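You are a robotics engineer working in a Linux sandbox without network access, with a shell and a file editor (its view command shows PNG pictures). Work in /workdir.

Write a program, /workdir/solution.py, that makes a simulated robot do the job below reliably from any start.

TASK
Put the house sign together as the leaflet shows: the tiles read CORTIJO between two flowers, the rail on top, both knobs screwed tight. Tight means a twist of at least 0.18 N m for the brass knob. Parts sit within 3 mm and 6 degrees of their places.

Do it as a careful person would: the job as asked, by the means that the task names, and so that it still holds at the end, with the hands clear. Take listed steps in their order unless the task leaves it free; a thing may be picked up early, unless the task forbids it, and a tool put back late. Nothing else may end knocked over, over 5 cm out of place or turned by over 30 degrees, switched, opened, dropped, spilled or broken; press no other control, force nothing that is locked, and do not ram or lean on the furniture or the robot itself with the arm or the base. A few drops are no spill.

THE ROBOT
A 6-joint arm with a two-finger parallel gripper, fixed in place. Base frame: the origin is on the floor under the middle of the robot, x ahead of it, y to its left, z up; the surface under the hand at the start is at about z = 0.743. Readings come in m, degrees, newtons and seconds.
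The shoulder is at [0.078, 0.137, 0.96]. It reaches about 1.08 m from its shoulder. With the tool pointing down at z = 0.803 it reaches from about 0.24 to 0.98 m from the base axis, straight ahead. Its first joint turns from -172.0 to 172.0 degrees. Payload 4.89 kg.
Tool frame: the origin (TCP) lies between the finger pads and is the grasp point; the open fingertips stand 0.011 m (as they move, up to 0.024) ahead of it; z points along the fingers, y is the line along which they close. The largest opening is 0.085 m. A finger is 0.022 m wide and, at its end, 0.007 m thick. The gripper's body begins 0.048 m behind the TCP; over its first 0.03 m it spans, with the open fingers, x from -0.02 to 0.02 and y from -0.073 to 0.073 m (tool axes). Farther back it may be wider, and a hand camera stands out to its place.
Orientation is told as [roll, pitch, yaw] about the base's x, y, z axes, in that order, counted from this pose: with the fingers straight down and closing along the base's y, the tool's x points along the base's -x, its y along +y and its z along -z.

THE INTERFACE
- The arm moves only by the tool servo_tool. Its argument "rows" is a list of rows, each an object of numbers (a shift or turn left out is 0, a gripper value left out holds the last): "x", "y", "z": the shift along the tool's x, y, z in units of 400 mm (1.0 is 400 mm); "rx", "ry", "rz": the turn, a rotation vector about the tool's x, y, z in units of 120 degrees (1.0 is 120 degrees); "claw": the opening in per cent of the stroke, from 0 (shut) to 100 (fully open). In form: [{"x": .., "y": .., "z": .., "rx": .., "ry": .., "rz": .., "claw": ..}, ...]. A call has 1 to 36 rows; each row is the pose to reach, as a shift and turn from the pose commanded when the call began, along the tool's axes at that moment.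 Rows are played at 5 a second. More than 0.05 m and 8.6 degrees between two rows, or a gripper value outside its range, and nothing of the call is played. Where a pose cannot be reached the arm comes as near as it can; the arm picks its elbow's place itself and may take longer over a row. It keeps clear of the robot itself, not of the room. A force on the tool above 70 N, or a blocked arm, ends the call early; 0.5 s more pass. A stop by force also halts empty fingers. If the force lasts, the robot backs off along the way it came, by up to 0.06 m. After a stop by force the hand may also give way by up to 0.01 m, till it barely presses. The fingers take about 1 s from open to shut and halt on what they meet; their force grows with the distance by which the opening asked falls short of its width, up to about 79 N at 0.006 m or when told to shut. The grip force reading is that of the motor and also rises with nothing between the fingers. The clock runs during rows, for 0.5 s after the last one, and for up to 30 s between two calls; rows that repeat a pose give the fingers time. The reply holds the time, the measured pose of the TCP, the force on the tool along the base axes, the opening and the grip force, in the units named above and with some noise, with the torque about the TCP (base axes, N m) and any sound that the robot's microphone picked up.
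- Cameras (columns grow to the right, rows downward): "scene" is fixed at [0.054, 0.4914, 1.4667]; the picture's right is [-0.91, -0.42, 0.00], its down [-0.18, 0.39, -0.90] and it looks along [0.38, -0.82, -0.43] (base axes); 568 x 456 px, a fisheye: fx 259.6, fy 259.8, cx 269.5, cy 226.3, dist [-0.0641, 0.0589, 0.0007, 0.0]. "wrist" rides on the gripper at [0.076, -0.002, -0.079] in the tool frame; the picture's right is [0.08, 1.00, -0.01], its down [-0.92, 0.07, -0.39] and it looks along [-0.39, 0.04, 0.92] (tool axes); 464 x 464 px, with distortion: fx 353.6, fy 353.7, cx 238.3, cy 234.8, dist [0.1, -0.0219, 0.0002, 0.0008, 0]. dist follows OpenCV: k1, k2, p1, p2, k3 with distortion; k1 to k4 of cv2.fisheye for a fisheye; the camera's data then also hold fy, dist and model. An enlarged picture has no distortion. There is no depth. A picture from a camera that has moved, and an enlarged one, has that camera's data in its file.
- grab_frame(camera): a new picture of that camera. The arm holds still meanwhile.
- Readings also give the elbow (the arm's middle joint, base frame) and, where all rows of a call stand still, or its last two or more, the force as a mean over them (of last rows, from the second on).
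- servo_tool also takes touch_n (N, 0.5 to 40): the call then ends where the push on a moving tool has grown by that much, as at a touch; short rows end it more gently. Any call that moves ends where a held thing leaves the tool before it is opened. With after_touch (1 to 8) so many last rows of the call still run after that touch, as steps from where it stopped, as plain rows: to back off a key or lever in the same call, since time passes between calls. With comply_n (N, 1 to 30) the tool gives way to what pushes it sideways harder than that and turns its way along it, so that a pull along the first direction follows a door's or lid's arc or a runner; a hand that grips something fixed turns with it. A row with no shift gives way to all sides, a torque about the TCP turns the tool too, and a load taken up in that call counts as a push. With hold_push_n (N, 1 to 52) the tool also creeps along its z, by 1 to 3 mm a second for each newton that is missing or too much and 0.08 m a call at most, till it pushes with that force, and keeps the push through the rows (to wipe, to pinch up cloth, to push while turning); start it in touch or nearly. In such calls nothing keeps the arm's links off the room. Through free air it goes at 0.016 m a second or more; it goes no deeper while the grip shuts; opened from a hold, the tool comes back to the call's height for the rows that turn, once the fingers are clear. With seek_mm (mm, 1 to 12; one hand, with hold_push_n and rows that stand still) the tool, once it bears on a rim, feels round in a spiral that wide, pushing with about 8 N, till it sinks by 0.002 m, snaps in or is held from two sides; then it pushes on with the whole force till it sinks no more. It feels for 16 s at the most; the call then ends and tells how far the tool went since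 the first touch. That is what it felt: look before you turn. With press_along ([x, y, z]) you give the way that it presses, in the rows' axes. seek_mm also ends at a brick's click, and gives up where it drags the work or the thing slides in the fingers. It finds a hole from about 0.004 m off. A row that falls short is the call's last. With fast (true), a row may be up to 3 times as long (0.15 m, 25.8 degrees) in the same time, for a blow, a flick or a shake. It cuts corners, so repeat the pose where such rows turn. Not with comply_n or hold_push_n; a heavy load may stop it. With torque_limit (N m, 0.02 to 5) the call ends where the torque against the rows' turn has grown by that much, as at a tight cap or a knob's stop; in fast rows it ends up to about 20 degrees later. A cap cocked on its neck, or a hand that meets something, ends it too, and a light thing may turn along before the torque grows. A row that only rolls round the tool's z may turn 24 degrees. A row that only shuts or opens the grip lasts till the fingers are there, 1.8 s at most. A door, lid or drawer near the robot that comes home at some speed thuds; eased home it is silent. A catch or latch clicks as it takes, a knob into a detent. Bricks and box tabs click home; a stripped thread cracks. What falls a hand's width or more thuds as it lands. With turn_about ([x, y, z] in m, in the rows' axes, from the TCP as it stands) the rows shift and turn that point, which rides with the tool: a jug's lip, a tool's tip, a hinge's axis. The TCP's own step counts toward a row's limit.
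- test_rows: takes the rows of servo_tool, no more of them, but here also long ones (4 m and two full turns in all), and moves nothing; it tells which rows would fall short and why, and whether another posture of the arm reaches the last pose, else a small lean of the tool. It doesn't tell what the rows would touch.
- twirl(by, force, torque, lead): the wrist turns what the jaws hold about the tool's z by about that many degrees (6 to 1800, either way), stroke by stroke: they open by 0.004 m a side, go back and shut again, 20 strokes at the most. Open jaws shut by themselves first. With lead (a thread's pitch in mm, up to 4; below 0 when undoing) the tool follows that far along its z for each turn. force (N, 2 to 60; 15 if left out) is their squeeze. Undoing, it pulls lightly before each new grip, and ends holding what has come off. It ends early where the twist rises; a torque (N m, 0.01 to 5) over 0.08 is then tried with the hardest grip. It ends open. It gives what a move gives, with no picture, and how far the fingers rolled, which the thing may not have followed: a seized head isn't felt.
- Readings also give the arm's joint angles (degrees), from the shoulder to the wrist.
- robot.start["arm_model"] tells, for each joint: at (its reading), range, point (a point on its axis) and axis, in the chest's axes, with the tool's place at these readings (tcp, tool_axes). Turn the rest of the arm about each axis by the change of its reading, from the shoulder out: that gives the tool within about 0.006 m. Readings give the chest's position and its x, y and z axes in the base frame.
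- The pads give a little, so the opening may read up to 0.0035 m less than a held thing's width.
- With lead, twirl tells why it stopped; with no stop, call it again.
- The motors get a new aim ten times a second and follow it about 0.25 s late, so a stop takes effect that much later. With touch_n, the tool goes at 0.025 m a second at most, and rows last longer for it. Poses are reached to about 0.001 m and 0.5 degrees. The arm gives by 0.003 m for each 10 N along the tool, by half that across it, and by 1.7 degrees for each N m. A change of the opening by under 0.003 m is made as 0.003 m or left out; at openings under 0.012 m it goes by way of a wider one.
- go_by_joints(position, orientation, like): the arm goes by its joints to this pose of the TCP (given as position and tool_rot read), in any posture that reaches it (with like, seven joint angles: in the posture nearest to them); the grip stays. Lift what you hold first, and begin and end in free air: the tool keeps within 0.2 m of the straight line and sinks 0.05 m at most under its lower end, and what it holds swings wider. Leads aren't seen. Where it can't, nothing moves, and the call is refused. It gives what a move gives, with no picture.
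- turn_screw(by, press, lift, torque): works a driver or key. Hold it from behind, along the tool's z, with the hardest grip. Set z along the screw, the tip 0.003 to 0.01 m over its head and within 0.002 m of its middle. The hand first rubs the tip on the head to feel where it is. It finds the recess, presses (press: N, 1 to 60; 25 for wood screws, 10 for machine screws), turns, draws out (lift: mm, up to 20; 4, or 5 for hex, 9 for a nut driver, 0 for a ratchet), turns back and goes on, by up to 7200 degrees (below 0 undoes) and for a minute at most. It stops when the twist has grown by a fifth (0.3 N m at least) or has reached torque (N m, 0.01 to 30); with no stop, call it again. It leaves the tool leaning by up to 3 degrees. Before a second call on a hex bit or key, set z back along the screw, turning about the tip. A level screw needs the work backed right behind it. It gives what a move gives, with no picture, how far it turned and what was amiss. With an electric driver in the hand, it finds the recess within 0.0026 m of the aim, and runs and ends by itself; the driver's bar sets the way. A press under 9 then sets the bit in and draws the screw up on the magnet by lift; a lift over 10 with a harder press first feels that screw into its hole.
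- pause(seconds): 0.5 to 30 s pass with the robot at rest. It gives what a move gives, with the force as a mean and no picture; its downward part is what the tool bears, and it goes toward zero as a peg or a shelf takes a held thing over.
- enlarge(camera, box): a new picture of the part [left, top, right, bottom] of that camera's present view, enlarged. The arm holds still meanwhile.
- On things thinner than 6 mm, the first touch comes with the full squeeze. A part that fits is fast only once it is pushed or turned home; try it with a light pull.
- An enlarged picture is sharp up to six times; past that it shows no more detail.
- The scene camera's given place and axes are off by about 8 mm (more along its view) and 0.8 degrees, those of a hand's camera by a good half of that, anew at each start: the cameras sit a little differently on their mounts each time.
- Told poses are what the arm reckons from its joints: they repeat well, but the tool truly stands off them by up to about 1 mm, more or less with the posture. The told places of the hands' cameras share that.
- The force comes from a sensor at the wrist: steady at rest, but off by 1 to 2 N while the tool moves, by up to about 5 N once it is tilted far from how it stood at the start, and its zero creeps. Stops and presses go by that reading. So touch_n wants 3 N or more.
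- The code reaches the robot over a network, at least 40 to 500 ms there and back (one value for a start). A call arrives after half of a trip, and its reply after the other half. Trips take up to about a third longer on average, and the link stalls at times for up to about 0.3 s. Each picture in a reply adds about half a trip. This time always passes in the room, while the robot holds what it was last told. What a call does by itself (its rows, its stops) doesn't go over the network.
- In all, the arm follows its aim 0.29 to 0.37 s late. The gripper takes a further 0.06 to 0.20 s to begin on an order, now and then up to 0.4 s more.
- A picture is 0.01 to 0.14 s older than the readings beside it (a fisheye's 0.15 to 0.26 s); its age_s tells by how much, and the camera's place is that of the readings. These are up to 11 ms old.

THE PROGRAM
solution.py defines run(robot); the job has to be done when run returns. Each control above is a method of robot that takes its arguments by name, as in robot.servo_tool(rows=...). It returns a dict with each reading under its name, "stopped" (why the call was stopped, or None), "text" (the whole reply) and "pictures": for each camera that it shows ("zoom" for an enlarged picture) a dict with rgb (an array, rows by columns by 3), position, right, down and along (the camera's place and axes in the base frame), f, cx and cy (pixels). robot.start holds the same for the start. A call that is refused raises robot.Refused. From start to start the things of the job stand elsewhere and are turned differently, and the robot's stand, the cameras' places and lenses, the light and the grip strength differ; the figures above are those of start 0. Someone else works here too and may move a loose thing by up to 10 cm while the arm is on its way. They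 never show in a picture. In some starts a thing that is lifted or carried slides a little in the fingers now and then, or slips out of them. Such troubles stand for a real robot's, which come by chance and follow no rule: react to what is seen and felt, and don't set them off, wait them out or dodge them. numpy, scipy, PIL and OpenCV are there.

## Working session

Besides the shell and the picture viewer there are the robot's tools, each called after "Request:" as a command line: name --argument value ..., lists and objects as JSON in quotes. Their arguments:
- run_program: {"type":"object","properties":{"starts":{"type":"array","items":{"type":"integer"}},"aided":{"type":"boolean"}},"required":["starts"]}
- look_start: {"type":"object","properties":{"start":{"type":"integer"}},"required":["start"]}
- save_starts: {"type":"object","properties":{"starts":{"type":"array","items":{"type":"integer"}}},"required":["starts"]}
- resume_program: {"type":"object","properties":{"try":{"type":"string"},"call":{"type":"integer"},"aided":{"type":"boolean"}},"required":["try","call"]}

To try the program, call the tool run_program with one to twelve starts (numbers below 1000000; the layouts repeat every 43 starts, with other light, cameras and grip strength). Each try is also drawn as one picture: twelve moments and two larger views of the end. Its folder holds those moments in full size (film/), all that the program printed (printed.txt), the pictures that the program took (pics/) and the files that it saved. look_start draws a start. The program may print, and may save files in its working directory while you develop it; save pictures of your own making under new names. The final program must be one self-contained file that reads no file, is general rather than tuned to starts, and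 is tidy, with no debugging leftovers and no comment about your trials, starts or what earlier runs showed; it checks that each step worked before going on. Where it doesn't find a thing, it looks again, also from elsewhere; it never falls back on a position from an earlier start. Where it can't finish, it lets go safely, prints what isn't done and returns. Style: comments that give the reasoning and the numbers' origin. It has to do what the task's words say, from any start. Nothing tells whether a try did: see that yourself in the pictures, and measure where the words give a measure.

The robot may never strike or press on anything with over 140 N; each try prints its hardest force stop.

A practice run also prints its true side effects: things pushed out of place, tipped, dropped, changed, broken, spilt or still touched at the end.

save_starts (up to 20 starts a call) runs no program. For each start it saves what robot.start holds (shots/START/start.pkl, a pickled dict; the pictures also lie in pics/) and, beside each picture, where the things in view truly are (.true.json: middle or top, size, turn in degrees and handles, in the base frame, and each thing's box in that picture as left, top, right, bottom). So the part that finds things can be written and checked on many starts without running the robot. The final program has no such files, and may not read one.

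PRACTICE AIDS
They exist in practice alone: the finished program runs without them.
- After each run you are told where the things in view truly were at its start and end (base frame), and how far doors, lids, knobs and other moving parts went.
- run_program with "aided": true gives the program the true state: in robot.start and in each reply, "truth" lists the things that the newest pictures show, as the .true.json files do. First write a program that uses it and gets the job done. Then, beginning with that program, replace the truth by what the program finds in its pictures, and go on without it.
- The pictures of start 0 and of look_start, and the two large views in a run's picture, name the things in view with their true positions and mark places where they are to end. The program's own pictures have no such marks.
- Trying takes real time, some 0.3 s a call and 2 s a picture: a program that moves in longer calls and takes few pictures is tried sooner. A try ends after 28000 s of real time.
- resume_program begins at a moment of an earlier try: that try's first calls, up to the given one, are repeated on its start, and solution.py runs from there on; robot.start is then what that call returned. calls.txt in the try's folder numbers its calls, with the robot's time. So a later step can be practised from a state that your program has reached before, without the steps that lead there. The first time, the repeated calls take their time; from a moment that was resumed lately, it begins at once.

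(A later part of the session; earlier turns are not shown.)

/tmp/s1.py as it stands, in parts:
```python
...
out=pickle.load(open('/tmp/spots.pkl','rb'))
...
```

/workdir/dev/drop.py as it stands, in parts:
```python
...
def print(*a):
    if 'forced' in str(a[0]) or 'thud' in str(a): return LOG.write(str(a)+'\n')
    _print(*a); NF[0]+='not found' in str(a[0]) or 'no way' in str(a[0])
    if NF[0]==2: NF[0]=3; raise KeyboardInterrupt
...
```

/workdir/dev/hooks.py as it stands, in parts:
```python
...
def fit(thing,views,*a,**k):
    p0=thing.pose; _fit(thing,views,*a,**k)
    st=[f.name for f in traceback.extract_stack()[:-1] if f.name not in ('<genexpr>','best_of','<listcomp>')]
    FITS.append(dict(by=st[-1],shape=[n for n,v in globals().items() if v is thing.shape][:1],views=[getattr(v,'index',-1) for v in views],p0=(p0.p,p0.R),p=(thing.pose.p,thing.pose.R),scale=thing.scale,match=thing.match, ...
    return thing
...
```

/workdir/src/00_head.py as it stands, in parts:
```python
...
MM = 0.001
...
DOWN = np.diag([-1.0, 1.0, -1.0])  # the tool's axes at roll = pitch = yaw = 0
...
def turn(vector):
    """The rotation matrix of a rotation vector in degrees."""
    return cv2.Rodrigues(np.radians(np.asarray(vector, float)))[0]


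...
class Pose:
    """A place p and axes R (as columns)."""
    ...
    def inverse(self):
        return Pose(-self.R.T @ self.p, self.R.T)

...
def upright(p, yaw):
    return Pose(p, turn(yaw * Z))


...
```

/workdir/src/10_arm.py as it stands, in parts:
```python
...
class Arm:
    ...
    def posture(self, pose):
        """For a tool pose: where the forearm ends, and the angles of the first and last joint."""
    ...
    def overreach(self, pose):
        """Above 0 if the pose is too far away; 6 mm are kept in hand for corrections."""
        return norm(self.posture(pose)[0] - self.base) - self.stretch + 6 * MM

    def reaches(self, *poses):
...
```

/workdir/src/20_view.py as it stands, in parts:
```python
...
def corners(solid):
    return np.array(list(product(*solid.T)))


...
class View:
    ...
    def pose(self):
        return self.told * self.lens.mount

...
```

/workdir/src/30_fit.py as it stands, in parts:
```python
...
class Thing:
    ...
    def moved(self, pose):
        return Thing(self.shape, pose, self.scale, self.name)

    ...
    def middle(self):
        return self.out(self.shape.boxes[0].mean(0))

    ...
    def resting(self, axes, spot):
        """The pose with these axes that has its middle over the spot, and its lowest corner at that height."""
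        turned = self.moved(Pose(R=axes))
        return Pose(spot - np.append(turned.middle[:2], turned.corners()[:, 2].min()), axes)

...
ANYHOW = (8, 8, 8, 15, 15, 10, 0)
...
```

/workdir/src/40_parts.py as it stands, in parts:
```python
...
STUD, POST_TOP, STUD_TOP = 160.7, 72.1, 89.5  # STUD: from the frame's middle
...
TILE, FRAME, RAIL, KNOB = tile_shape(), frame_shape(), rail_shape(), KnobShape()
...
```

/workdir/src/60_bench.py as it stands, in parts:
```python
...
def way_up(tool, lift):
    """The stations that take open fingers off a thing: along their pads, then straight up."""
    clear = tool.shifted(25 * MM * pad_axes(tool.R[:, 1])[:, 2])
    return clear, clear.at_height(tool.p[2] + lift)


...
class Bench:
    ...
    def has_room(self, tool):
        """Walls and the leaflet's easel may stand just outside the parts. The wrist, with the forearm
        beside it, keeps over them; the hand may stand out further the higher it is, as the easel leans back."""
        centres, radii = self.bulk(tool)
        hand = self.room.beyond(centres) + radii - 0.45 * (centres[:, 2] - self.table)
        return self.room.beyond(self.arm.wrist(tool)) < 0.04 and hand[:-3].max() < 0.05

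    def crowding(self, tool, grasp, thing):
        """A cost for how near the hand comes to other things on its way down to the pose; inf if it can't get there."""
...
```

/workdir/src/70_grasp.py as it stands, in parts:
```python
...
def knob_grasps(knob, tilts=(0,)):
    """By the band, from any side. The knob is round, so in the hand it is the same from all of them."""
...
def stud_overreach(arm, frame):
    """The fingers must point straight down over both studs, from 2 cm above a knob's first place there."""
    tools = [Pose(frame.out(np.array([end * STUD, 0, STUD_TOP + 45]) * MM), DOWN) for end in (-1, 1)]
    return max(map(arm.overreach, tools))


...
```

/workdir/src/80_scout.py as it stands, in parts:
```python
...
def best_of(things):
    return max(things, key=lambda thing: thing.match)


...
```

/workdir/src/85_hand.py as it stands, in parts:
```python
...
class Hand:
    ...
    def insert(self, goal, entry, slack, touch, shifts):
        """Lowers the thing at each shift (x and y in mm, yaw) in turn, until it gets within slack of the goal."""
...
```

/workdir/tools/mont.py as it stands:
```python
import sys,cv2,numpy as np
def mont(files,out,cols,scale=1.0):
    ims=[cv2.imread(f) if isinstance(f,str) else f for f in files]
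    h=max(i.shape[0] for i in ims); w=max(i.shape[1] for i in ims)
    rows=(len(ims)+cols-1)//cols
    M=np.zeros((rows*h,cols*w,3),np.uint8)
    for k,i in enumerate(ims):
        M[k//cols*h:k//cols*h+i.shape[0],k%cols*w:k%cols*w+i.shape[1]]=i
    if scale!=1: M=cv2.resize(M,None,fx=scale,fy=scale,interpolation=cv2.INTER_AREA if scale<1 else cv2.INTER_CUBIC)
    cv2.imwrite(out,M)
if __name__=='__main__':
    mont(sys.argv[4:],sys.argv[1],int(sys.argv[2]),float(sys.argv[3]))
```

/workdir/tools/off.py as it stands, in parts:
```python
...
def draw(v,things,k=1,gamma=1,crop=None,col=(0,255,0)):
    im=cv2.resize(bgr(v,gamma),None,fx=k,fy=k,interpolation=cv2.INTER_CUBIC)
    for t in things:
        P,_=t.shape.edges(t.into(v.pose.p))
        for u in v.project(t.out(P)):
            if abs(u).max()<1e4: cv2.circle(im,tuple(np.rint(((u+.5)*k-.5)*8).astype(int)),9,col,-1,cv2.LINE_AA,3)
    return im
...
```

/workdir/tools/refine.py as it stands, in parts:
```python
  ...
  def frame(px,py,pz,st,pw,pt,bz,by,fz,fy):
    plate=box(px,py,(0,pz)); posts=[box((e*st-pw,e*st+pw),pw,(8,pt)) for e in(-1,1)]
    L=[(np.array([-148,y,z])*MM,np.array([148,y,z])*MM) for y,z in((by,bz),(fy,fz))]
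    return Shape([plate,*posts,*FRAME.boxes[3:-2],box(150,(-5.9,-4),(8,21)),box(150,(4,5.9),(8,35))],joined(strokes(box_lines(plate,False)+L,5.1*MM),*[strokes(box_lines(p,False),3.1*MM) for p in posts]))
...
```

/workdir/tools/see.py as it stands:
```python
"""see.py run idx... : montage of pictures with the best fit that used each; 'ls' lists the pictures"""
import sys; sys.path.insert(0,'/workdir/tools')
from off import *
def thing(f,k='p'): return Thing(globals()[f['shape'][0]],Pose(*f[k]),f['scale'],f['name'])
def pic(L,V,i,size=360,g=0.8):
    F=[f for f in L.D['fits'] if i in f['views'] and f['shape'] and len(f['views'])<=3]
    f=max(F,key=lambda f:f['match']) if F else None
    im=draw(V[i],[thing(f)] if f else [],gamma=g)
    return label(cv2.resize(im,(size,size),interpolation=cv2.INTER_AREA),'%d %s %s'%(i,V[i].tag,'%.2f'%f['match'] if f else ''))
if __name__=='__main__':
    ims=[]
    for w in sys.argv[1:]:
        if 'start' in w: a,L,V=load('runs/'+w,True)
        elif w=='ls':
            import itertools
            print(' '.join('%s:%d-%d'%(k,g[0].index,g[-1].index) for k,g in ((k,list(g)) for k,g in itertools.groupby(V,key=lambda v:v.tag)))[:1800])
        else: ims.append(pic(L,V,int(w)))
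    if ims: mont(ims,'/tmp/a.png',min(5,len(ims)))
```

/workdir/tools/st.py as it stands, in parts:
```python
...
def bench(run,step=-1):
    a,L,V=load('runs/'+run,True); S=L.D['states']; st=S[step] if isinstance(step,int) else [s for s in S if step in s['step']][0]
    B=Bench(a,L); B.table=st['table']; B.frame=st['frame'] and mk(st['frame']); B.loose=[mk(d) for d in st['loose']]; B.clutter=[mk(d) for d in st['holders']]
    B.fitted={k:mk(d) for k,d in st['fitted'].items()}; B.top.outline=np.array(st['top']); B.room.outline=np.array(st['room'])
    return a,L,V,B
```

View /tmp/a.png

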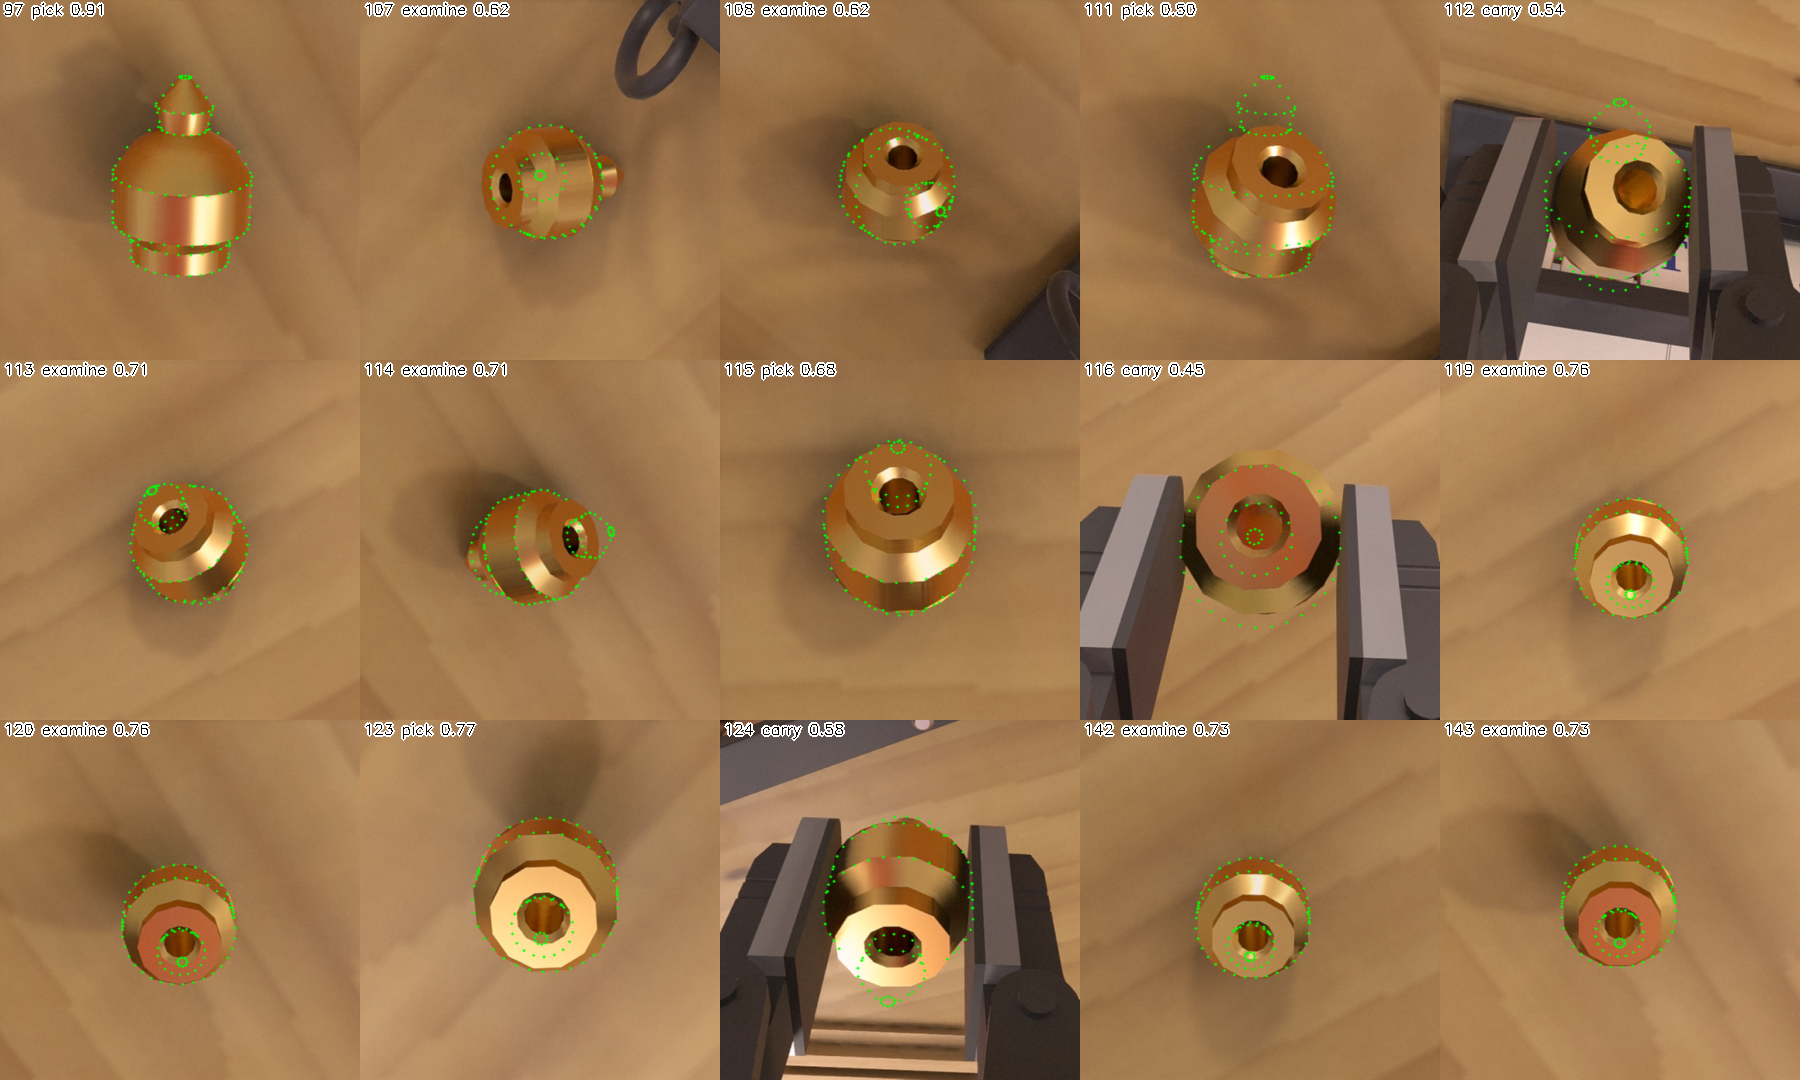

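```bash
cd /workdir && cat tools/off.py tools/st.py; cat src/30_fit.py
```

```text
"""offline harness: loads src/*.py into this namespace and rebuilds Views from shots.pkl"""
import glob,pickle,sys,os,json,time
sys.path.insert(0,'/workdir/tools')
from mont import mont
for _f in sorted(glob.glob('/workdir/src/*.py')): exec(compile(open(_f).read(),_f,'exec'))
np.set_printoptions(suppress=True,precision=2,linewidth=170)
class FakeRobot:
    def __init__(s,n): s.start=pickle.load(open(f'/workdir/shots/{n}/start.pkl','rb'))
    def grab_frame(s,camera): return s.start
def load(run,mounted=False):
    n=int(run.rstrip('/').split('start')[1].split('_')[0])
    a=Arm(FakeRobot(n if os.path.exists(f'/workdir/shots/{n}') else 0)); L=Lens(a)
    D=pickle.load(open(run+'/shots.pkl','rb')); V=[]
    if mounted: L.mount=Pose(*D['shots'][-1]['mount']); L.doubt=1*MM
    for i,s in enumerate(D['shots']):
        v=View(s['pic'],L,Pose(*s['tool']),s['opening']); v.tag=s['tag']; v.truth=s['truth']; v.stack=s['stack']; v.index=i; v.opening=s['opening']; V.append(v)
    L.bracket=V[0].tool.inverse()*V[0].told; L.D=D
    return a,L,V
def truths(V):
    d={}
    for v in V:
        for t in v.truth or []: d[t['name']+str(np.round(t['centre'],2))]=t
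    return list(d.values())
def bgr(v,gamma=1,mask=False):
    im=(255*(np.clip(v.rgb if hasattr(v,'rgb') else v,0,255)[...,::-1]/255.)**gamma).astype(np.uint8).copy()
    if mask: cv2.drawContours(im,cv2.findContours(v.clear,cv2.RETR_LIST,cv2.CHAIN_APPROX_NONE)[0],-1,(255,255,0),1)
    return im
def gray(a,lo,hi): return np.clip((a-lo)/(hi-lo)*255,0,255).astype(np.uint8)[...,None].repeat(3,2)
def label(im,t): cv2.putText(im,str(t),(3,14),0,0.5,(255,255,255),3); cv2.putText(im,str(t),(3,14),0,0.5,(0,0,0),1); return im
def draw(v,things,k=1,gamma=1,crop=None,col=(0,255,0)):
    im=cv2.resize(bgr(v,gamma),None,fx=k,fy=k,interpolation=cv2.INTER_CUBIC)
    for t in things:
        P,_=t.shape.edges(t.into(v.pose.p))
        for u in v.project(t.out(P)):
            if abs(u).max()<1e4: cv2.circle(im,tuple(np.rint(((u+.5)*k-.5)*8).astype(int)),9,col,-1,cv2.LINE_AA,3)
    return im
def load8(n):
    a,L,V=load(f'runs/008_start{n}'); p,R,z=pickle.load(open('tools/M008.pkl','rb'))[n]; L.mount=Pose(p,R); return a,L,V,z
def from_truth(t,s):
    c=np.array(t['centre']); z=t['foot_top_z'][0]; n=t['name']
    if 'frame' in n: return Thing(FRAME,upright([*c[:2],z],t['yaw']),s,n)
    if n.endswith('tile'): return Thing(TILE,upright([*c[:2],z],t['yaw']),s,n.split()[-2])
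    if 'rail' in n: return Thing(RAIL,upright([*c[:2],z+RAIL_LIP*MM*s],t['yaw']),s,n)
    if 'knob' in n:
        if t['tilt']<45: return Thing(KNOB,upright([*c[:2],z],t['yaw']),s,n)
import sys; sys.path.insert(0,'/workdir/tools')
from plantest import *
import off
def mk(d): return Thing(getattr(off,d['shape']),Pose(d['p'],turn(d['r'])),d['s'],d['name'])
def bench(run,step=-1):
    a,L,V=load('runs/'+run,True); S=L.D['states']; st=S[step] if isinstance(step,int) else [s for s in S if step in s['step']][0]
    B=Bench(a,L); B.table=st['table']; B.frame=st['frame'] and mk(st['frame']); B.loose=[mk(d) for d in st['loose']]; B.clutter=[mk(d) for d in st['holders']]
    B.fitted={k:mk(d) for k,d in st['fitted'].items()}; B.top.outline=np.array(st['top']); B.room.outline=np.array(st['room'])
    return a,L,V,B

# ---------------------------------------------------------------- fitting shapes to edges

def strokes(lines, spacing):
    """Points along straight lines, clear of their ends, and the lines' directions there."""
    points, tangents = [], []
    for a, b in lines:
        count = max(2, int(norm(b - a) / spacing))
        points.append(a + np.outer((np.arange(count) + 0.75) / (count + 0.5), b - a))
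        tangents.append(np.tile(unit(b - a), (count, 1)))
    return np.concatenate(points), np.concatenate(tangents)


def box_lines(solid, foot=True):
    ends = corners(solid)
    return [(ends[i], ends[i | bit]) for i in range(8) for bit in (1, 2, 4)
            if not i & bit and (foot or (i | bit) & 1)]


def ring(centre, radius, count):
    angle = np.arange(count) * 2 * np.pi / count
    spokes = np.column_stack([np.cos(angle), np.sin(angle), np.zeros(count)])
    return centre + radius * spokes, np.cross(Z, spokes)


def joined(*parts):
    return tuple(np.concatenate(column) for column in zip(*parts))


class Shape:
    """Boxes that fill and hide space, and edges that show, at nominal size."""

    enough = 0.68  # in its true place a shape matches over 0.8 of its edges, elsewhere seldom 0.65

    def __init__(self, boxes, edges):
        self.boxes = np.array(boxes)
        self.points, self.tangents = edges

    def edges(self, eye):
        core = self.boxes + np.array([[0.3 * MM], [-0.3 * MM]])
        shown = ~behind(eye, self.points, core)
        return self.points[shown], self.tangents[shown]


class Thing:
    def __init__(self, shape, pose, scale, name=None):
        self.shape, self.pose, self.scale, self.name = shape, pose, scale, name
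        self.match = 0.0  # the share of its edges that the last fit found
        self.evidence = 0.0  # how many more points on them that is than chance would give

    def moved(self, pose):
        return Thing(self.shape, pose, self.scale, self.name)

    def out(self, points):
        return self.pose.out(self.scale * np.asarray(points))

    def into(self, points):
        return self.pose.into(points) / self.scale

    @property
    def middle(self):
        return self.out(self.shape.boxes[0].mean(0))

    @property
    def stands(self):
        return self.pose.R[2, 2] > np.cos(np.radians(4))

    def resting(self, axes, spot):
        """The pose with these axes that has its middle over the spot, and its lowest corner at that height."""
        turned = self.moved(Pose(R=axes))
        return Pose(spot - np.append(turned.middle[:2], turned.corners()[:, 2].min()), axes)

    def seen(self, allowance=0.0):
        """Whether the last fit found it. Where it was expected, a little less evidence will do."""
        return self.match > self.shape.enough - allowance

    def corners(self):
        return self.out(np.concatenate([corners(solid) for solid in self.shape.boxes]))

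    def hides(self, eye, points):
        return behind(self.into(eye), self.into(points), self.shape.boxes + np.array([[-0.5 * MM], [0.5 * MM]]))

    def distance(self, points):
        local = self.into(points)[..., None, :]
        outside = np.maximum(self.shape.boxes[:, 0] - local, local - self.shape.boxes[:, 1])
        return self.scale * (norm(np.maximum(outside, 0)) + np.minimum(outside.max(-1), 0)).min(-1)


class Probes:
    """Short scans across each edge of a thing that the views should show. Each gives, over
    the offset from the expected place, how strong an edge the picture has there (0 to 1)."""
    STEPS = np.linspace(-1, 1, 41)

    def __init__(self, thing, views, reach, others=()):
        parts = [self.scan(thing, view, reach, others) for view in views]
        parts = [part for part in parts if part]
        self.count = sum(len(part[0]) for part in parts)
        if parts:
            self.points, self.normals, self.reach, self.pixel, self.strength = joined(*parts)

    def scan(self, thing, view, reach, others):
        eye = view.pose.p
        points, tangents = thing.shape.edges(thing.into(eye))
        points, tangents = thing.out(points), tangents @ thing.pose.R.T
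        normals = np.cross(unit(points - eye), tangents)
        keep = (norm(normals) > 0.15) & view.shows(view.project(points), 5)
        for other in others:
            keep[keep] = ~other.hides(eye, points[keep])
        if not keep.any():
            return None
        points, tangents, normals = points[keep], tangents[keep], unit(normals[keep])
        pixel = norm(points - eye) / view.f
        reach = np.maximum(reach, 3 * pixel)
        across = points[:, None] + (reach[:, None] * self.STEPS)[..., None] * normals[:, None]
        colours = sum(sample(view.smooth(np.median(reach / pixel) / 20),
                             view.project(across + (along * pixel[:, None] * tangents)[:, None]))
                      for along in (-2, -0.7, 0.7, 2)) / 4
        # The change of colour over about a pixel, against the brightness there; 4 % counts as half an edge.
        change = norm(np.gradient(colours, axis=1)) * np.maximum(20 * pixel / reach, 1)[:, None]
        change = ndimage.gaussian_filter1d(change, 1.0, axis=1, mode="nearest")
        change /= norm(colours).mean(1, keepdims=True) + 40
        return points, normals, reach, pixel, change / (change + 0.04)

    def at(self, offsets):
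        index = np.clip(np.rint(20 + 20 * offsets / self.reach).astype(int), 0, 40)
        return self.strength[np.arange(self.count), index]

    def peaks(self, expected, spread):
        """For each scan the best edge near the expected offset: its offset and strength."""
        s = self.strength
        left, middle, right = s[:, :-2], s[:, 1:-1], s[:, 2:]
        fine = np.clip((right - left) / np.maximum(2 * (2 * middle - left - right), 1e-9), -0.5, 0.5)
        offsets = (self.STEPS[1:-1] + fine / 20) * self.reach[:, None]
        height = middle * ((middle >= left) & (middle > right))
        best = np.argmax(height / (1 + ((offsets - expected[:, None]) / spread[:, None]) ** 2), axis=1)
        rows = np.arange(self.count)
        return offsets[rows, best], height[rows, best]

    def tolerance(self):
        return np.hypot(0.4 * MM, 0.7 * self.pixel)  # bevels and the arm's error, and the picture's blur

    def match(self):
        if self.count < 6:
            return 0.0
        offsets, height = self.peaks(np.zeros(self.count), self.tolerance())
        return np.mean(np.minimum(height / 0.4, 1) * np.exp(-0.5 * (offsets / self.tolerance()) ** 2))


# How freely a fit may change a thing: shifts along (mm) and turns about (degrees) the given axes, scale.
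ON_TABLE = (10, 10, 0, 0, 0, 10, 0)
AT_ANY_HEIGHT = (10, 10, 3, 0, 0, 10, 0)
ANYHOW = (8, 8, 8, 15, 15, 10, 0)


def fit(thing, views, reaches, freedom=ON_TABLE, others=(), axes=np.eye(3)):
    """Moves the thing so that its edges meet those in the views, looking less far (mm) in each round."""
    units = np.array([MM] * 3 + [np.radians(1)] * 3 + [1])
    free = np.flatnonzero(freedom)
    slack = (np.array(freedom) * units)[free]
    others = [other for other in others if other is not thing]
    total = np.zeros(len(free))
    for reach in reaches:
        probes = Probes(thing, views, reach * MM, others)
        if probes.count < 6:
            break
        levers = probes.points - thing.pose.p
        effect = np.column_stack([probes.normals @ axes, np.cross(levers, probes.normals) @ axes,
                                  (levers * probes.normals).sum(1)])[:, free]
        # Begin at the best of many moves within reach, lest the nearest wrong edge capture the fit.
        span = np.minimum(slack, 0.8 * reach * MM / (abs(effect).max(0) + 1e-9))
        trials = np.random.default_rng(0).uniform(-1, 1, (600, len(free))) * span
        trials *= np.linspace(0, 1, len(trials))[:, None] ** 0.3
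        move = trials[np.argmax(probes.at(trials @ effect.T) @ (1 / probes.tolerance()))]
        for widen in (0.25, 0.15, 0.1, 0.05):
            spread = probes.tolerance() + widen * reach * MM
            offsets, height = probes.peaks(effect @ move, 1.5 * spread)
            weight = height ** 2 / (spread ** 2 + (offsets - effect @ move) ** 2)
            move = np.linalg.solve((effect.T * weight) @ effect + np.diag(slack ** -2.0),
                                   (effect.T * weight) @ offsets - total / slack ** 2)
        total += move
        change = np.zeros(7)
        change[free] = move
        thing.pose = thing.pose.turned(axes @ np.degrees(change[3:6])).shifted(axes @ change[:3])
        thing.scale *= 1 + change[6]
    probes = Probes(thing, views, 1.5 * MM, others)
    thing.match = probes.match()
    thing.evidence = probes.count * max(0.0, thing.match - 0.75 * thing.shape.enough)
    return thing
```

```bash
cd /workdir && cat > /tmp/k.py <<'E'
import sys; sys.path.insert(0,'/workdir/tools')
from st import *
a,L,V,B=bench('044_start86022','starting the left')
fr=B.frame
print('stud over',stud_overreach(a,fr))
kn=[t for t in B.loose if t.name=='knob'][0]
for end in (-1,1):
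    first=a.posture(Pose(fr.out(end*STUD*MM*X),DOWN))[1]
    seat=upright(np.array([end*STUD,0,STUD_TOP-5.5])*MM*fr.scale,first+160-fr.pose.yaw)
    g=knob_grasps(kn)[0]; tool=fr.pose*seat*g.hold.inverse()
    clear,above=way_up(tool,g.lift)
    print(end,tool.p-[0,0,B.table],(STUD_TOP+45)*fr.scale,a.overreach(tool)*1000,a.overreach(above)*1000,a.reaches(tool,above),B.has_room(tool),B.crowding(tool,g,kn))
a,L,V,B=bench('044_start81719','starting the right')
s=B.frame.scale; print(s,B.table)
ims=[]
for (i,j),p in (((107,108),[0.8602,0.1395]),((113,114),[0.685,0.2307]),((119,120),[0.682,0.231]),((142,143),[0.679,0.229])):
    g=Thing(KNOB,Pose(),s)
    F=[f for f in L.D['fits'] if f['views']==[i,j]]; f=max(F,key=lambda f:f['match']); m=g.moved(Pose(*f['p'])).middle
    res=[]
    for pitch in (120,135,150,180):
        for yaw in range(0,360 if pitch<180 else 1,30):
            t=g.moved(g.resting(turn(yaw*Z)@turn(pitch*Y),np.append(m[:2],B.table)))
            fit(t,[V[i],V[j]],(8,4,2,1.2),ANYHOW); fit(t,[V[i],V[j]],(3,1.5,1),ANYHOW); res.append(t)
    t=best_of(res); print(i,'m %.2f'%t.match,'pitch %.1f'%np.degrees(np.arccos(t.pose.R[2,2])),'low corner',(t.corners()[:,2].min()-B.table)*1000,'mid',(t.middle[2]-B.table)*1000/s, 'lowest prof',min((t.pose.p[2]+h*s*t.pose.R[2,2]-r*s*np.sqrt(1-t.pose.R[2,2]**2)-B.table)*1000 for h,r in zip(KNOB.heights,KNOB.radii)))
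    ims+=[cv2.resize(draw(V[k],[t]),(400,400)) for k in (i,j)]
mont(ims,'/tmp/a.png',4)
E
python /tmp/k.py
```

```text
stud over -0.0028074701500896467
-1 [0.8  0.52 0.12] 144.352125 -7.835356571467172 1.0676846912528408 False True inf
1 [0.85 0.18 0.12] 144.352125 -95.66418371633011 -85.68236781690042 True True 1.6656298001264205
1.08275 0.7312217237176576
107 m 0.89 pitch 121.6 low corner -4.418938047870524 mid 12.711433960982589 lowest prof 0.01788819893244753
113 m 0.87 pitch 121.6 low corner -1.7789073468386096 mid 13.213183382403942 lowest prof 0.5584735560241194
119 m 0.89 pitch 179.3 low corner 0.31220123241182396 mid 21.350384603864928 lowest prof 0.3678788902864438
142 m 0.86 pitch 178.8 low corner 0.757012018645975 mid 21.790384660071062 lowest prof 0.8384332346280665
```

View /tmp/a.png

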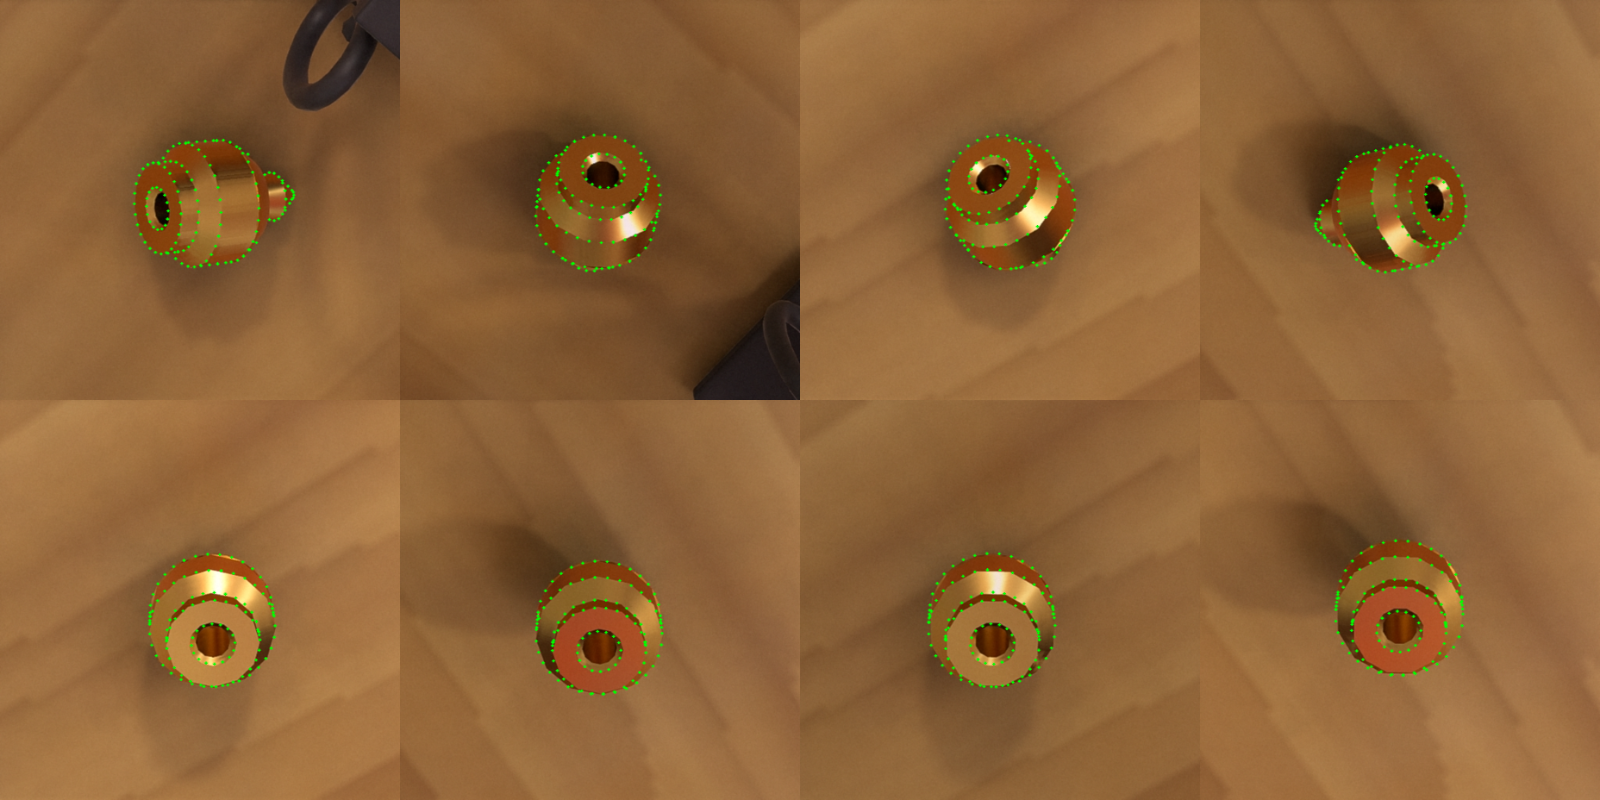

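```bash
cd /workdir && sed -n '1,20p;/== tile 6/,/== tile 8/p' runs/044_start60201/log.txt | grep -v "measure frame" | cut -c1-150 | head -70; python tools/see.py 044_start60201 ls | cut -c1-1800
```

```text
== finding the parts call 1 pic 0 t 0.0 real 1
  spot 0.90 b 24 m 0.83 e 65
  bearing 24.2
  frame ('frame [0.6683 0.2607 0.7328] yaw 3.4 up 1.00 m 0.95 ', 1.0609) table 0.7328
  enter 31 rail [0.8389 0.5431 0.7408] yaw 95.1 up 1.00 m 0.80 
  enter 33 knob [0.7743 0.07   0.7328] yaw 0.0 up 1.00 m 0.81 
  enter 35 knob [ 0.7401 -0.0361  0.746 ] yaw 17.5 up 0.00 m 0.84 
  enter 36 T [0.7642 0.4927 0.7392] yaw -72.9 up 1.00 m 0.85 
  enter 37 flower [0.7505 0.5373 0.7392] yaw 107.4 up 1.00 m 0.84 
  enter 37 flower [0.7368 0.5816 0.739 ] yaw -73.2 up 1.00 m 0.86 
  enter 39 I [0.7231 0.6263 0.739 ] yaw 107.2 up 1.00 m 0.85 
  enter 39 J [0.7094 0.6709 0.739 ] yaw 106.7 up 1.00 m 0.90 
  enter 41 O [0.5716 0.0531 0.7387] yaw 91.4 up 1.00 m 0.87 
  enter 41 R [ 0.572  -0.0403  0.7388] yaw 90.2 up 1.00 m 0.84 
  enter 41 C [0.5713 0.0998 0.7387] yaw -89.3 up 1.00 m 0.86 
  enter 41 O [0.5717 0.0065 0.7389] yaw -89.3 up 1.00 m 0.85 
== bringing the frame within reach call 84 pic 41 t 218.0 real 215
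== tile 1 (flower) call 84 pic 41 t 218.0 real 215
  picked flower x0 g7 z38 w7 t0 l0 look [ 0.6 -0.1  0. ] [ 0.    0.   -0.37] m 0.94 w 0.5
== tile 6 (I) call 174 pic 61 t 435.7 real 399
  picked I x0 g7 z38 w7 t0 l-4 look [0.7 0.2 0. ] [ 0.    0.   -0.37] m 0.95 w 0.5
  hold [-0.5 -0.   0.1] [0. 0. 0.] 0.74 0.91 
  over [-0.   0.3  0. ] 0.94
  lower [ 0.4 -0.1 -0.2] stopped in row 18: the force on the tool changed by as much as was asked; the commanded pose now lies on the row's line, as f
  accept I [-0.8  0.3  0.1] [ 0.   0.1 -0. ] 0.94
== tile 7 (J) call 191 pic 65 t 477.3 real 434
Trouble with tile 7 (J): the J isn't where it was.
  enter 109 rail [0.8388 0.543  0.7408] yaw 95.1 up 1.00 m 0.87 
  enter 111 knob [0.7743 0.07   0.7328] yaw 0.0 up 1.00 m 0.88 
  enter 113 knob [ 0.7399 -0.0361  0.746 ] yaw 17.4 up 0.00 m 0.87 
  enter 115 flower [0.739  0.5823 0.739 ] yaw -73.9 up 1.00 m 0.84 
  enter 116 O [0.5716 0.0064 0.7387] yaw -89.2 up 1.00 m 0.82 
Trouble with tile 7 (J): not found: J.
  enter 210 rail [0.839  0.543  0.7408] yaw 95.0 up 1.00 m 0.85 
  enter 212 knob [0.774  0.0699 0.7328] yaw 0.0 up 1.00 m 0.87 
  enter 214 knob [ 0.7399 -0.036   0.746 ] yaw 17.5 up 0.00 m 0.86 
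  enter 215 flower [0.7389 0.5823 0.739 ] yaw -73.3 up 1.00 m 0.85 
  enter 217 O [0.5715 0.0065 0.7389] yaw -89.5 up 1.00 m 0.82 
Trouble with tile 7 (J): not found: J.
  enter 313 rail [0.839  0.543  0.7408] yaw 95.0 up 1.00 m 0.88 
  enter 315 knob [0.7743 0.0701 0.7328] yaw 0.0 up 1.00 m 0.83 
  enter 317 knob [ 0.74   -0.0359  0.746 ] yaw 17.5 up 0.00 m 0.87 
  enter 318 flower [0.7388 0.5822 0.739 ] yaw -73.7 up 1.00 m 0.85 
  enter 320 O [0.5716 0.0065 0.7391] yaw -89.4 up 1.00 m 0.84 
  enter 379 J [0.7126 0.6719 0.74  ] yaw 15.8 up 0.99 m 0.88 
  picked J x0 g9 z24 w30 t15 l0 look [-0.2 -0.2  0. ] [-0.    0.08  0.63] m 0.73 w -0.1
  hold [-0.  -0.5  0.2] [0. 0. 0.] 0.72 0.94 
  lower [-0.  -0.5  0.4] stopped in row 13: the force on the tool changed by as much as was asked; the commanded pose now lies on the row's line, as f
  enter 385 J [0.5498 0.3924 0.7328] yaw 89.7 up 1.00 m 0.84 
  picked J x0 g7 z38 w7 t0 l0 look [0.3 0.1 0. ] [ 0.    0.   -0.06] m 0.95 w 0.5
  hold [ 0.   0.  -0.4] [0. 0. 0.] 0.79 0.88 
  over [ 0.  -0.4  0. ] 0.97
  lower [0.1 0.6 0.2] stopped in row 18: the force on the tool changed by as much as was asked; the commanded pose now lies on the row's line, as far 
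  accept J [ 0.3 -0.4  1.1] [-0. -0. -0.] 0.90
== tile 8 (O) call 916 pic 389 t 2803.1 real 1978
spot_frame:0-8 survey:9-22 measure:23-24 find_frame:25-26 examine:27-34 read:35-40 pick:41-41 carry:42-42 over:43-43 see_tile:44-44 pick:45-45 carry:46-46 over:47-47 see_tile:48-48 pick:49-49 carry:50-50 over:51-51 see_tile:52-52 pick:53-53 carry:54-54 over:55-55 see_tile:56-56 pick:57-57 carry:58-58 over:59-59 see_tile:60-60 pick:61-61 carry:62-62 over:63-63 see_tile:64-64 pick:65-65 measure:66-67 examine:68-71 look_round:72-76 read:77-78 examine:79-90 survey:91-104 examine:105-112 read:113-115 examine:116-127 look_round:128-132 read:133-134 examine:135-146 look_round:147-151 read:152-153 examine:154-165 look_round:166-170 read:171-174 examine:175-178 look_round:179-183 read:184-185 examine:186-189 measure:190-191 survey:192-205 examine:206-213 read:214-220 examine:221-232 look_round:233-237 read:238-239 examine:240-251 look_round:252-256 read:257-258 examine:259-270 look_round:271-275 read:276-277 examine:278-281 look_round:282-286 read:287-288 examine:289-292 measure:293-294 survey:295-308 examine:309-316 read:317-321 examine:322-333 look_round:334-338 read:339-340 examine:341-352 look_round:353-357 read:358-359 examine:360-367 look_round:368-372 read:373-374 examine:375-378 pick:379-379 carry:380-380 examine:381-384 pick:385-385 carry:386-386 over:387-387 see_tile:388-388 pick:389-389 carry:390-390 over:391-391 see_tile:392-392 pick:393-393 carry:394-394 over:395-395 see_tile:396-396 measure:397-400 pick:401-401 carry:402-402 over:403-403 measure:404-405 set_rail:406-409 measure:410-411 pick:412-412 measure:413-414 examine:415-416 look_round:417-421 examine:422-423 measure:424-425 pick:426-426 carry:427-427 over:428-428 measure:429-430 pick:431-431 carry:432-432 examine:433-434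 pick:435-435 carry:436-436 examine:437-438 pick:439-439 carry:440-440 over:441-441 measur
```

```bash
cd /workdir && python tools/see.py 044_start60201 61 65 68 69 70 71 72 74 77 78 79 80 375 376 377; grep -n "" runs/044_start60201/calls.txt | sed -n '174,184p' | cut -c1-200
```

```text
174:174 436.0 s enlarge
175:175 441.5 s servo_tool
176:176 441.9 s enlarge
177:177 443.8 s servo_tool
178:178 448.0 s servo_tool
179:179 449.8 s servo_tool
180:180 451.5 s servo_tool
181:181 453.3 s servo_tool
182:182 459.5 s servo_tool
183:183 459.9 s enlarge
184:184 460.4 s enlarge
```

View /tmp/a.png

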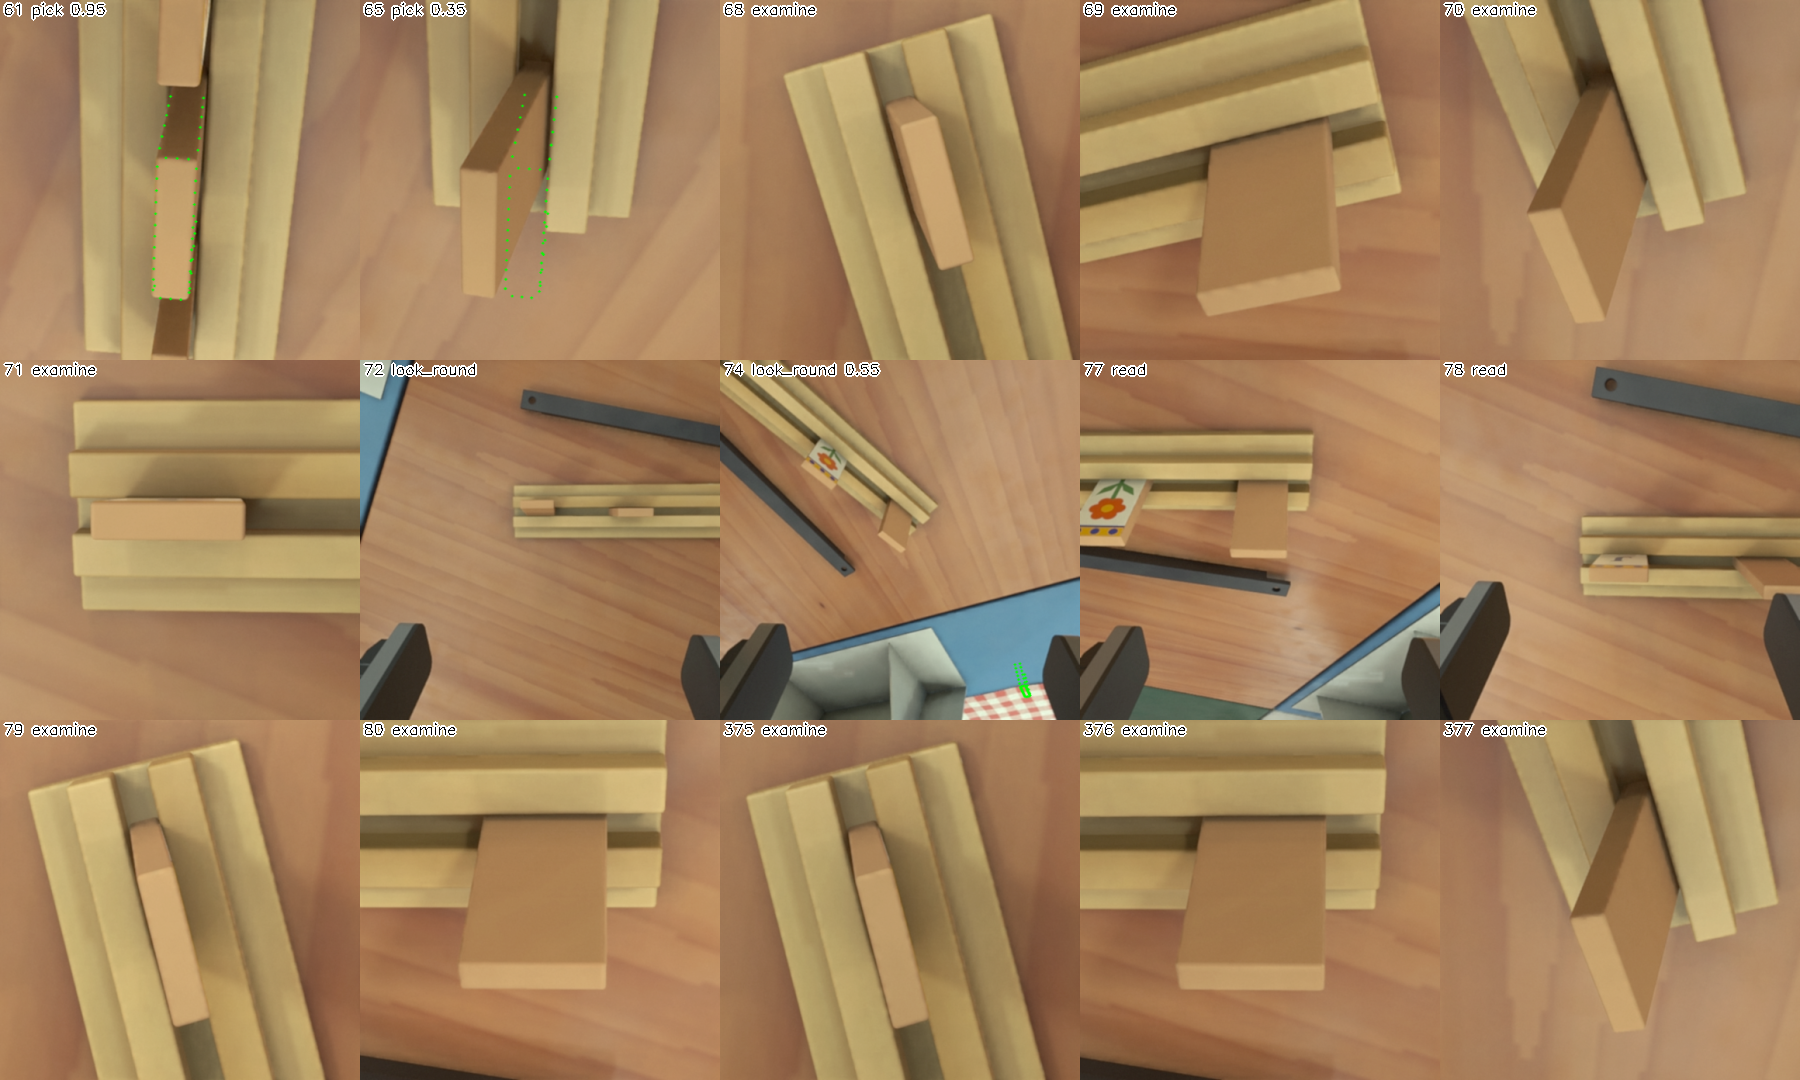

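```bash
cd /workdir && for r in 60201 77414; do grep -B4 -A4 "fingers shut to" runs/044_start$r/log.txt | grep -v "measure frame" | cut -c1-150; grep "enter.*knob" runs/044_start$r/log.txt | head -2; echo; done; sed -n '/== the rail/,/== starting the left/p' runs/044_start73110/log.txt | grep -v "measure frame"| cut -c1-170; grep "enter.*rail" runs/044_start73110/log.txt | head -1; cat src/55_read.py | sed -n '40,95p'; grep -n "corners()" src/*.py | cut -c1-170
```

```text
  accept rail [ 0.5 -0.4  0.5] [ 0.  -0.  -0.2] 0.84
== starting the left knob call 997 pic 410 t 2994.9 real 2107
Trouble with starting the left knob: the fingers shut to 0.0 mm at the knob.
  enter 424 knob [0.8032 0.1286 0.7328] yaw 0.0 up 1.00 m 0.82 
  picked knob x0 g9 z3 w25 t0 l0 look [-0.4 -0.1  0. ] [0. 0. 0.] m 0.91 w 0.1
  enter 33 knob [0.7743 0.07   0.7328] yaw 0.0 up 1.00 m 0.81 
  enter 35 knob [ 0.7401 -0.0361  0.746 ] yaw 17.5 up 0.00 m 0.84 

  accept rail [ 0.4 -0.1 -0.2] [-0.   0.1  0.2] 0.84
== starting the left knob call 313 pic 104 t 669.5 real 586
Trouble with starting the left knob: the fingers shut to 0.0 mm at the knob.
  enter 118 knob [0.9028 0.1765 0.7486] yaw 0.0 up 1.00 m 0.87 
  picked knob x0 g9 z3 w25 t0 l0 look [-0.8 -0.4  0. ] [0. 0. 0.] m 0.93 w -0.4
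  enter 44 knob [0.7572 0.0621 0.7486] yaw 0.0 up 1.00 m 0.90 
  enter 46 knob [0.8347 0.1497 0.7486] yaw 0.0 up 1.00 m 0.75 

== the rail call 251 pic 77 t 606.3 real 536
  measure rail [ 0.1  0.2 -0. ] [-0.    0.    0.03] m 0.89
  picked rail x-15 g8 z-6 w18 t-36 l4 look [ 0.  -0.2  0. ] [0. 0. 0.] m 0.89 w 0.5
  lower [ 0.8 -0.6  0.1] stopped in row 10: the force on the tool changed by as much as was asked; the commanded pose now lies on the row's line, as far along as the tool
  measure rail [ 0.7 -0.3  0. ] [ 0.   -0.   -0.26] m 0.97
Trouble with the rail: the hand was stopped at the rail.
  enter 100 rail [0.9371 0.5639 0.7376] yaw 78.1 up 1.00 m 0.89 
  measure rail [-0.3  0.1 -0. ] [-0.  0.  0.] m 0.94
  picked rail x-30 g8 z-6 w18 t-42 l4 look [ 0.   0.2 -0. ] [0. 0. 0.] m 0.94 w 0.5
  lower [ 0.3 -0.4  0.2] stopped in row 10: the force on the tool changed by as much as was asked; the commanded pose now lies on the row's line, as far along as the tool
  measure rail [ 0.3 -0.2  0. ] [-0.    0.    0.01] m 0.96
  picked rail x15 g8 z-6 w18 t-30 l0 look [ 0.  -0.2  0. ] [0. 0. 0.] m 0.91 w -0.2
  hold [-0.  -0.  -0.6] [-0.  -0.5  0. ] 0.95 0.96 
  over [0.  0.1 0. ] 0.94
  lower [ 0.1 -0.5  0. ] stopped in row 15: the force on the tool changed by as much as was asked; the commanded pose now lies on the row's line, as far along as the tool
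  accept rail [ 0.3 -0.6  0.1] [ 0.  -0.   0.1] 0.85
== starting the left knob call 373 pic 116 t 900.0 real 734
  enter 31 rail [0.939  0.4944 0.7376] yaw 86.1 up 1.00 m 0.90 


def glaze_ratings(rgb, shown):
    """Blue and red glaze both lack green. Shadows are divided out for the letters, whose strokes
    are under 7 mm wide; the flower is broader than that and shows in the plain picture."""
    green = blur(rgb[..., 1], 0.8) + 1
    even = green / blur(cv2.morphologyEx(green, cv2.MORPH_CLOSE, np.ones((15, 15))), 2)
    return {name: max(np.nan_to_num(cv2.matchTemplate(glaze, image, cv2.TM_CCOEFF_NORMED, mask=shown), posinf=0).max()
                      for image in (green, even)) for name, glaze in GLAZES.items()}


def lacks_dots(tile, view, neighbours):
    """O and I read the same upside down, but only a tile's top border has three blue dots, 10 mm apart.
    They have under 0.7 of the red that the yellow between them has."""
    x, z = np.meshgrid(np.arange(-10, 11, 5), np.linspace(53.5, 58.5, 11))
    points = tile.out(np.dstack([x, 0 * x - TILE_THICK / 2, z]) * MM)
    pixels = view.project(points)
    if not (view.shows(pixels) & in_sight(view.pose.p, points, neighbours)).all():
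        return False
    red = sample(view.smooth(1), pixels)[..., 0]
    return (red[:, ::2].max(1) > 0.85 * red[:, 1::2].min(1)).all()


def read_face(tile, views, neighbours):
    """What the best view shows on the tile's face: a name, BLANK, or None if it can't be told."""
    best, most, points = None, 500, tile.out(FACE)  # fewer than 500 pixels blur the serifs away
    for view in views:
        pixels = view.project(points)
        area = abs(np.linalg.det([pixels[-1, 0] - pixels[0, 0], pixels[0, -1] - pixels[0, 0]]))
        if area > most and tile.into(view.pose.p)[1] < 0:
            shown = (view.shows(pixels) & in_sight(view.pose.p, points, neighbours)).astype(np.uint8)
            if shown.mean() > 0.6 and area * shown.mean() ** 3 > most:
                best, most, ratings = view, area * shown.mean() ** 3, glaze_ratings(sample(view.rgb, pixels), shown)
    if not best:
        return None
    # The right glaze rates over 0.87, and the next best lacks at least 2.9 times as much.
    second, first = sorted(ratings, key=ratings.get)[-2:]
    if ratings[first] > 0.8 and 1 - ratings[second] > 1.8 * (1 - ratings[first]):
        return None if first in "OI" and lacks_dots(tile, best, neighbours) else first
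    return BLANK if ratings[first] < 0.65 else None


def wall_evidence(frame, view):
    """Above 0 if the frame's tall wall is at its back, as supposed. Seen from 18 to 38 degrees to
    one side, the wall's top makes an edge, and its mirror image lies against plain iron."""
    eye = frame.into(view.pose.p) - WALL_TOP * MM * Z
    along, across = np.meshgrid(np.arange(-130, 131, 4), np.linspace(-2.5, 2.5, 11), indexing="ij")
    pixels = np.array([view.project(frame.out(np.dstack([along, y + across, WALL_TOP + 0 * along]) * MM))
                       for y in (6.4, -6.4)])
    shown = view.shows(pixels).all((0, 2))
    if shown.sum() < 15 or not 18 < abs(heading(eye[:0:-1])) < 38:
        return 0.0
    back, front = np.log(sample(view.rgb, pixels[:, shown]).sum(-1).mean(1) + 30).std(1)
    return np.log((back + 0.01) / (front + 0.01))


src/30_fit.py:71:        return Pose(spot - np.append(turned.middle[:2], turned.corners()[:, 2].min()), axes)
src/60_bench.py:74:        self.top.add(thing.middle if thing.shape is RAIL else thing.corners())  # the rail's ends may overhang
src/60_bench.py:75:        self.room.add(thing.corners())
src/60_bench.py:90:        return tool.out(np.concatenate([fingers, camera] + ([self.held.corners()] if self.held else [])))
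src/60_bench.py:122:        return 0.03 + max([self.table + 0.095] + [thing.corners()[:, 2].max() for thing in self.things()])
src/70_grasp.py:18:        rise = max(0, thing.corners()[:, 2].min() + 2 * MM - tips[:, 2].min()) * up / up[2]  # keeps them off the table
src/80_scout.py:28:    return other.distance(np.vstack([thing.middle, 0.3 * thing.middle + 0.7 * thing.corners()[:8]])).min() < 0
src/80_scout.py:62:    if norm(level.corners() - best.corners()).max() < 4 * MM:  # heights far out are seen up to 3 mm wrong
src/80_scout.py:64:    best.pose = best.pose.shifted(max(0, table - best.corners()[:, 2].min()) * Z)
src/85_hand.py:16:        view = self.lens.look() if long else self.lens.look(thing.corners(), 15 * MM)
src/85_hand.py:53:        view = self.lens.look(held.corners(), 15 * MM)
```

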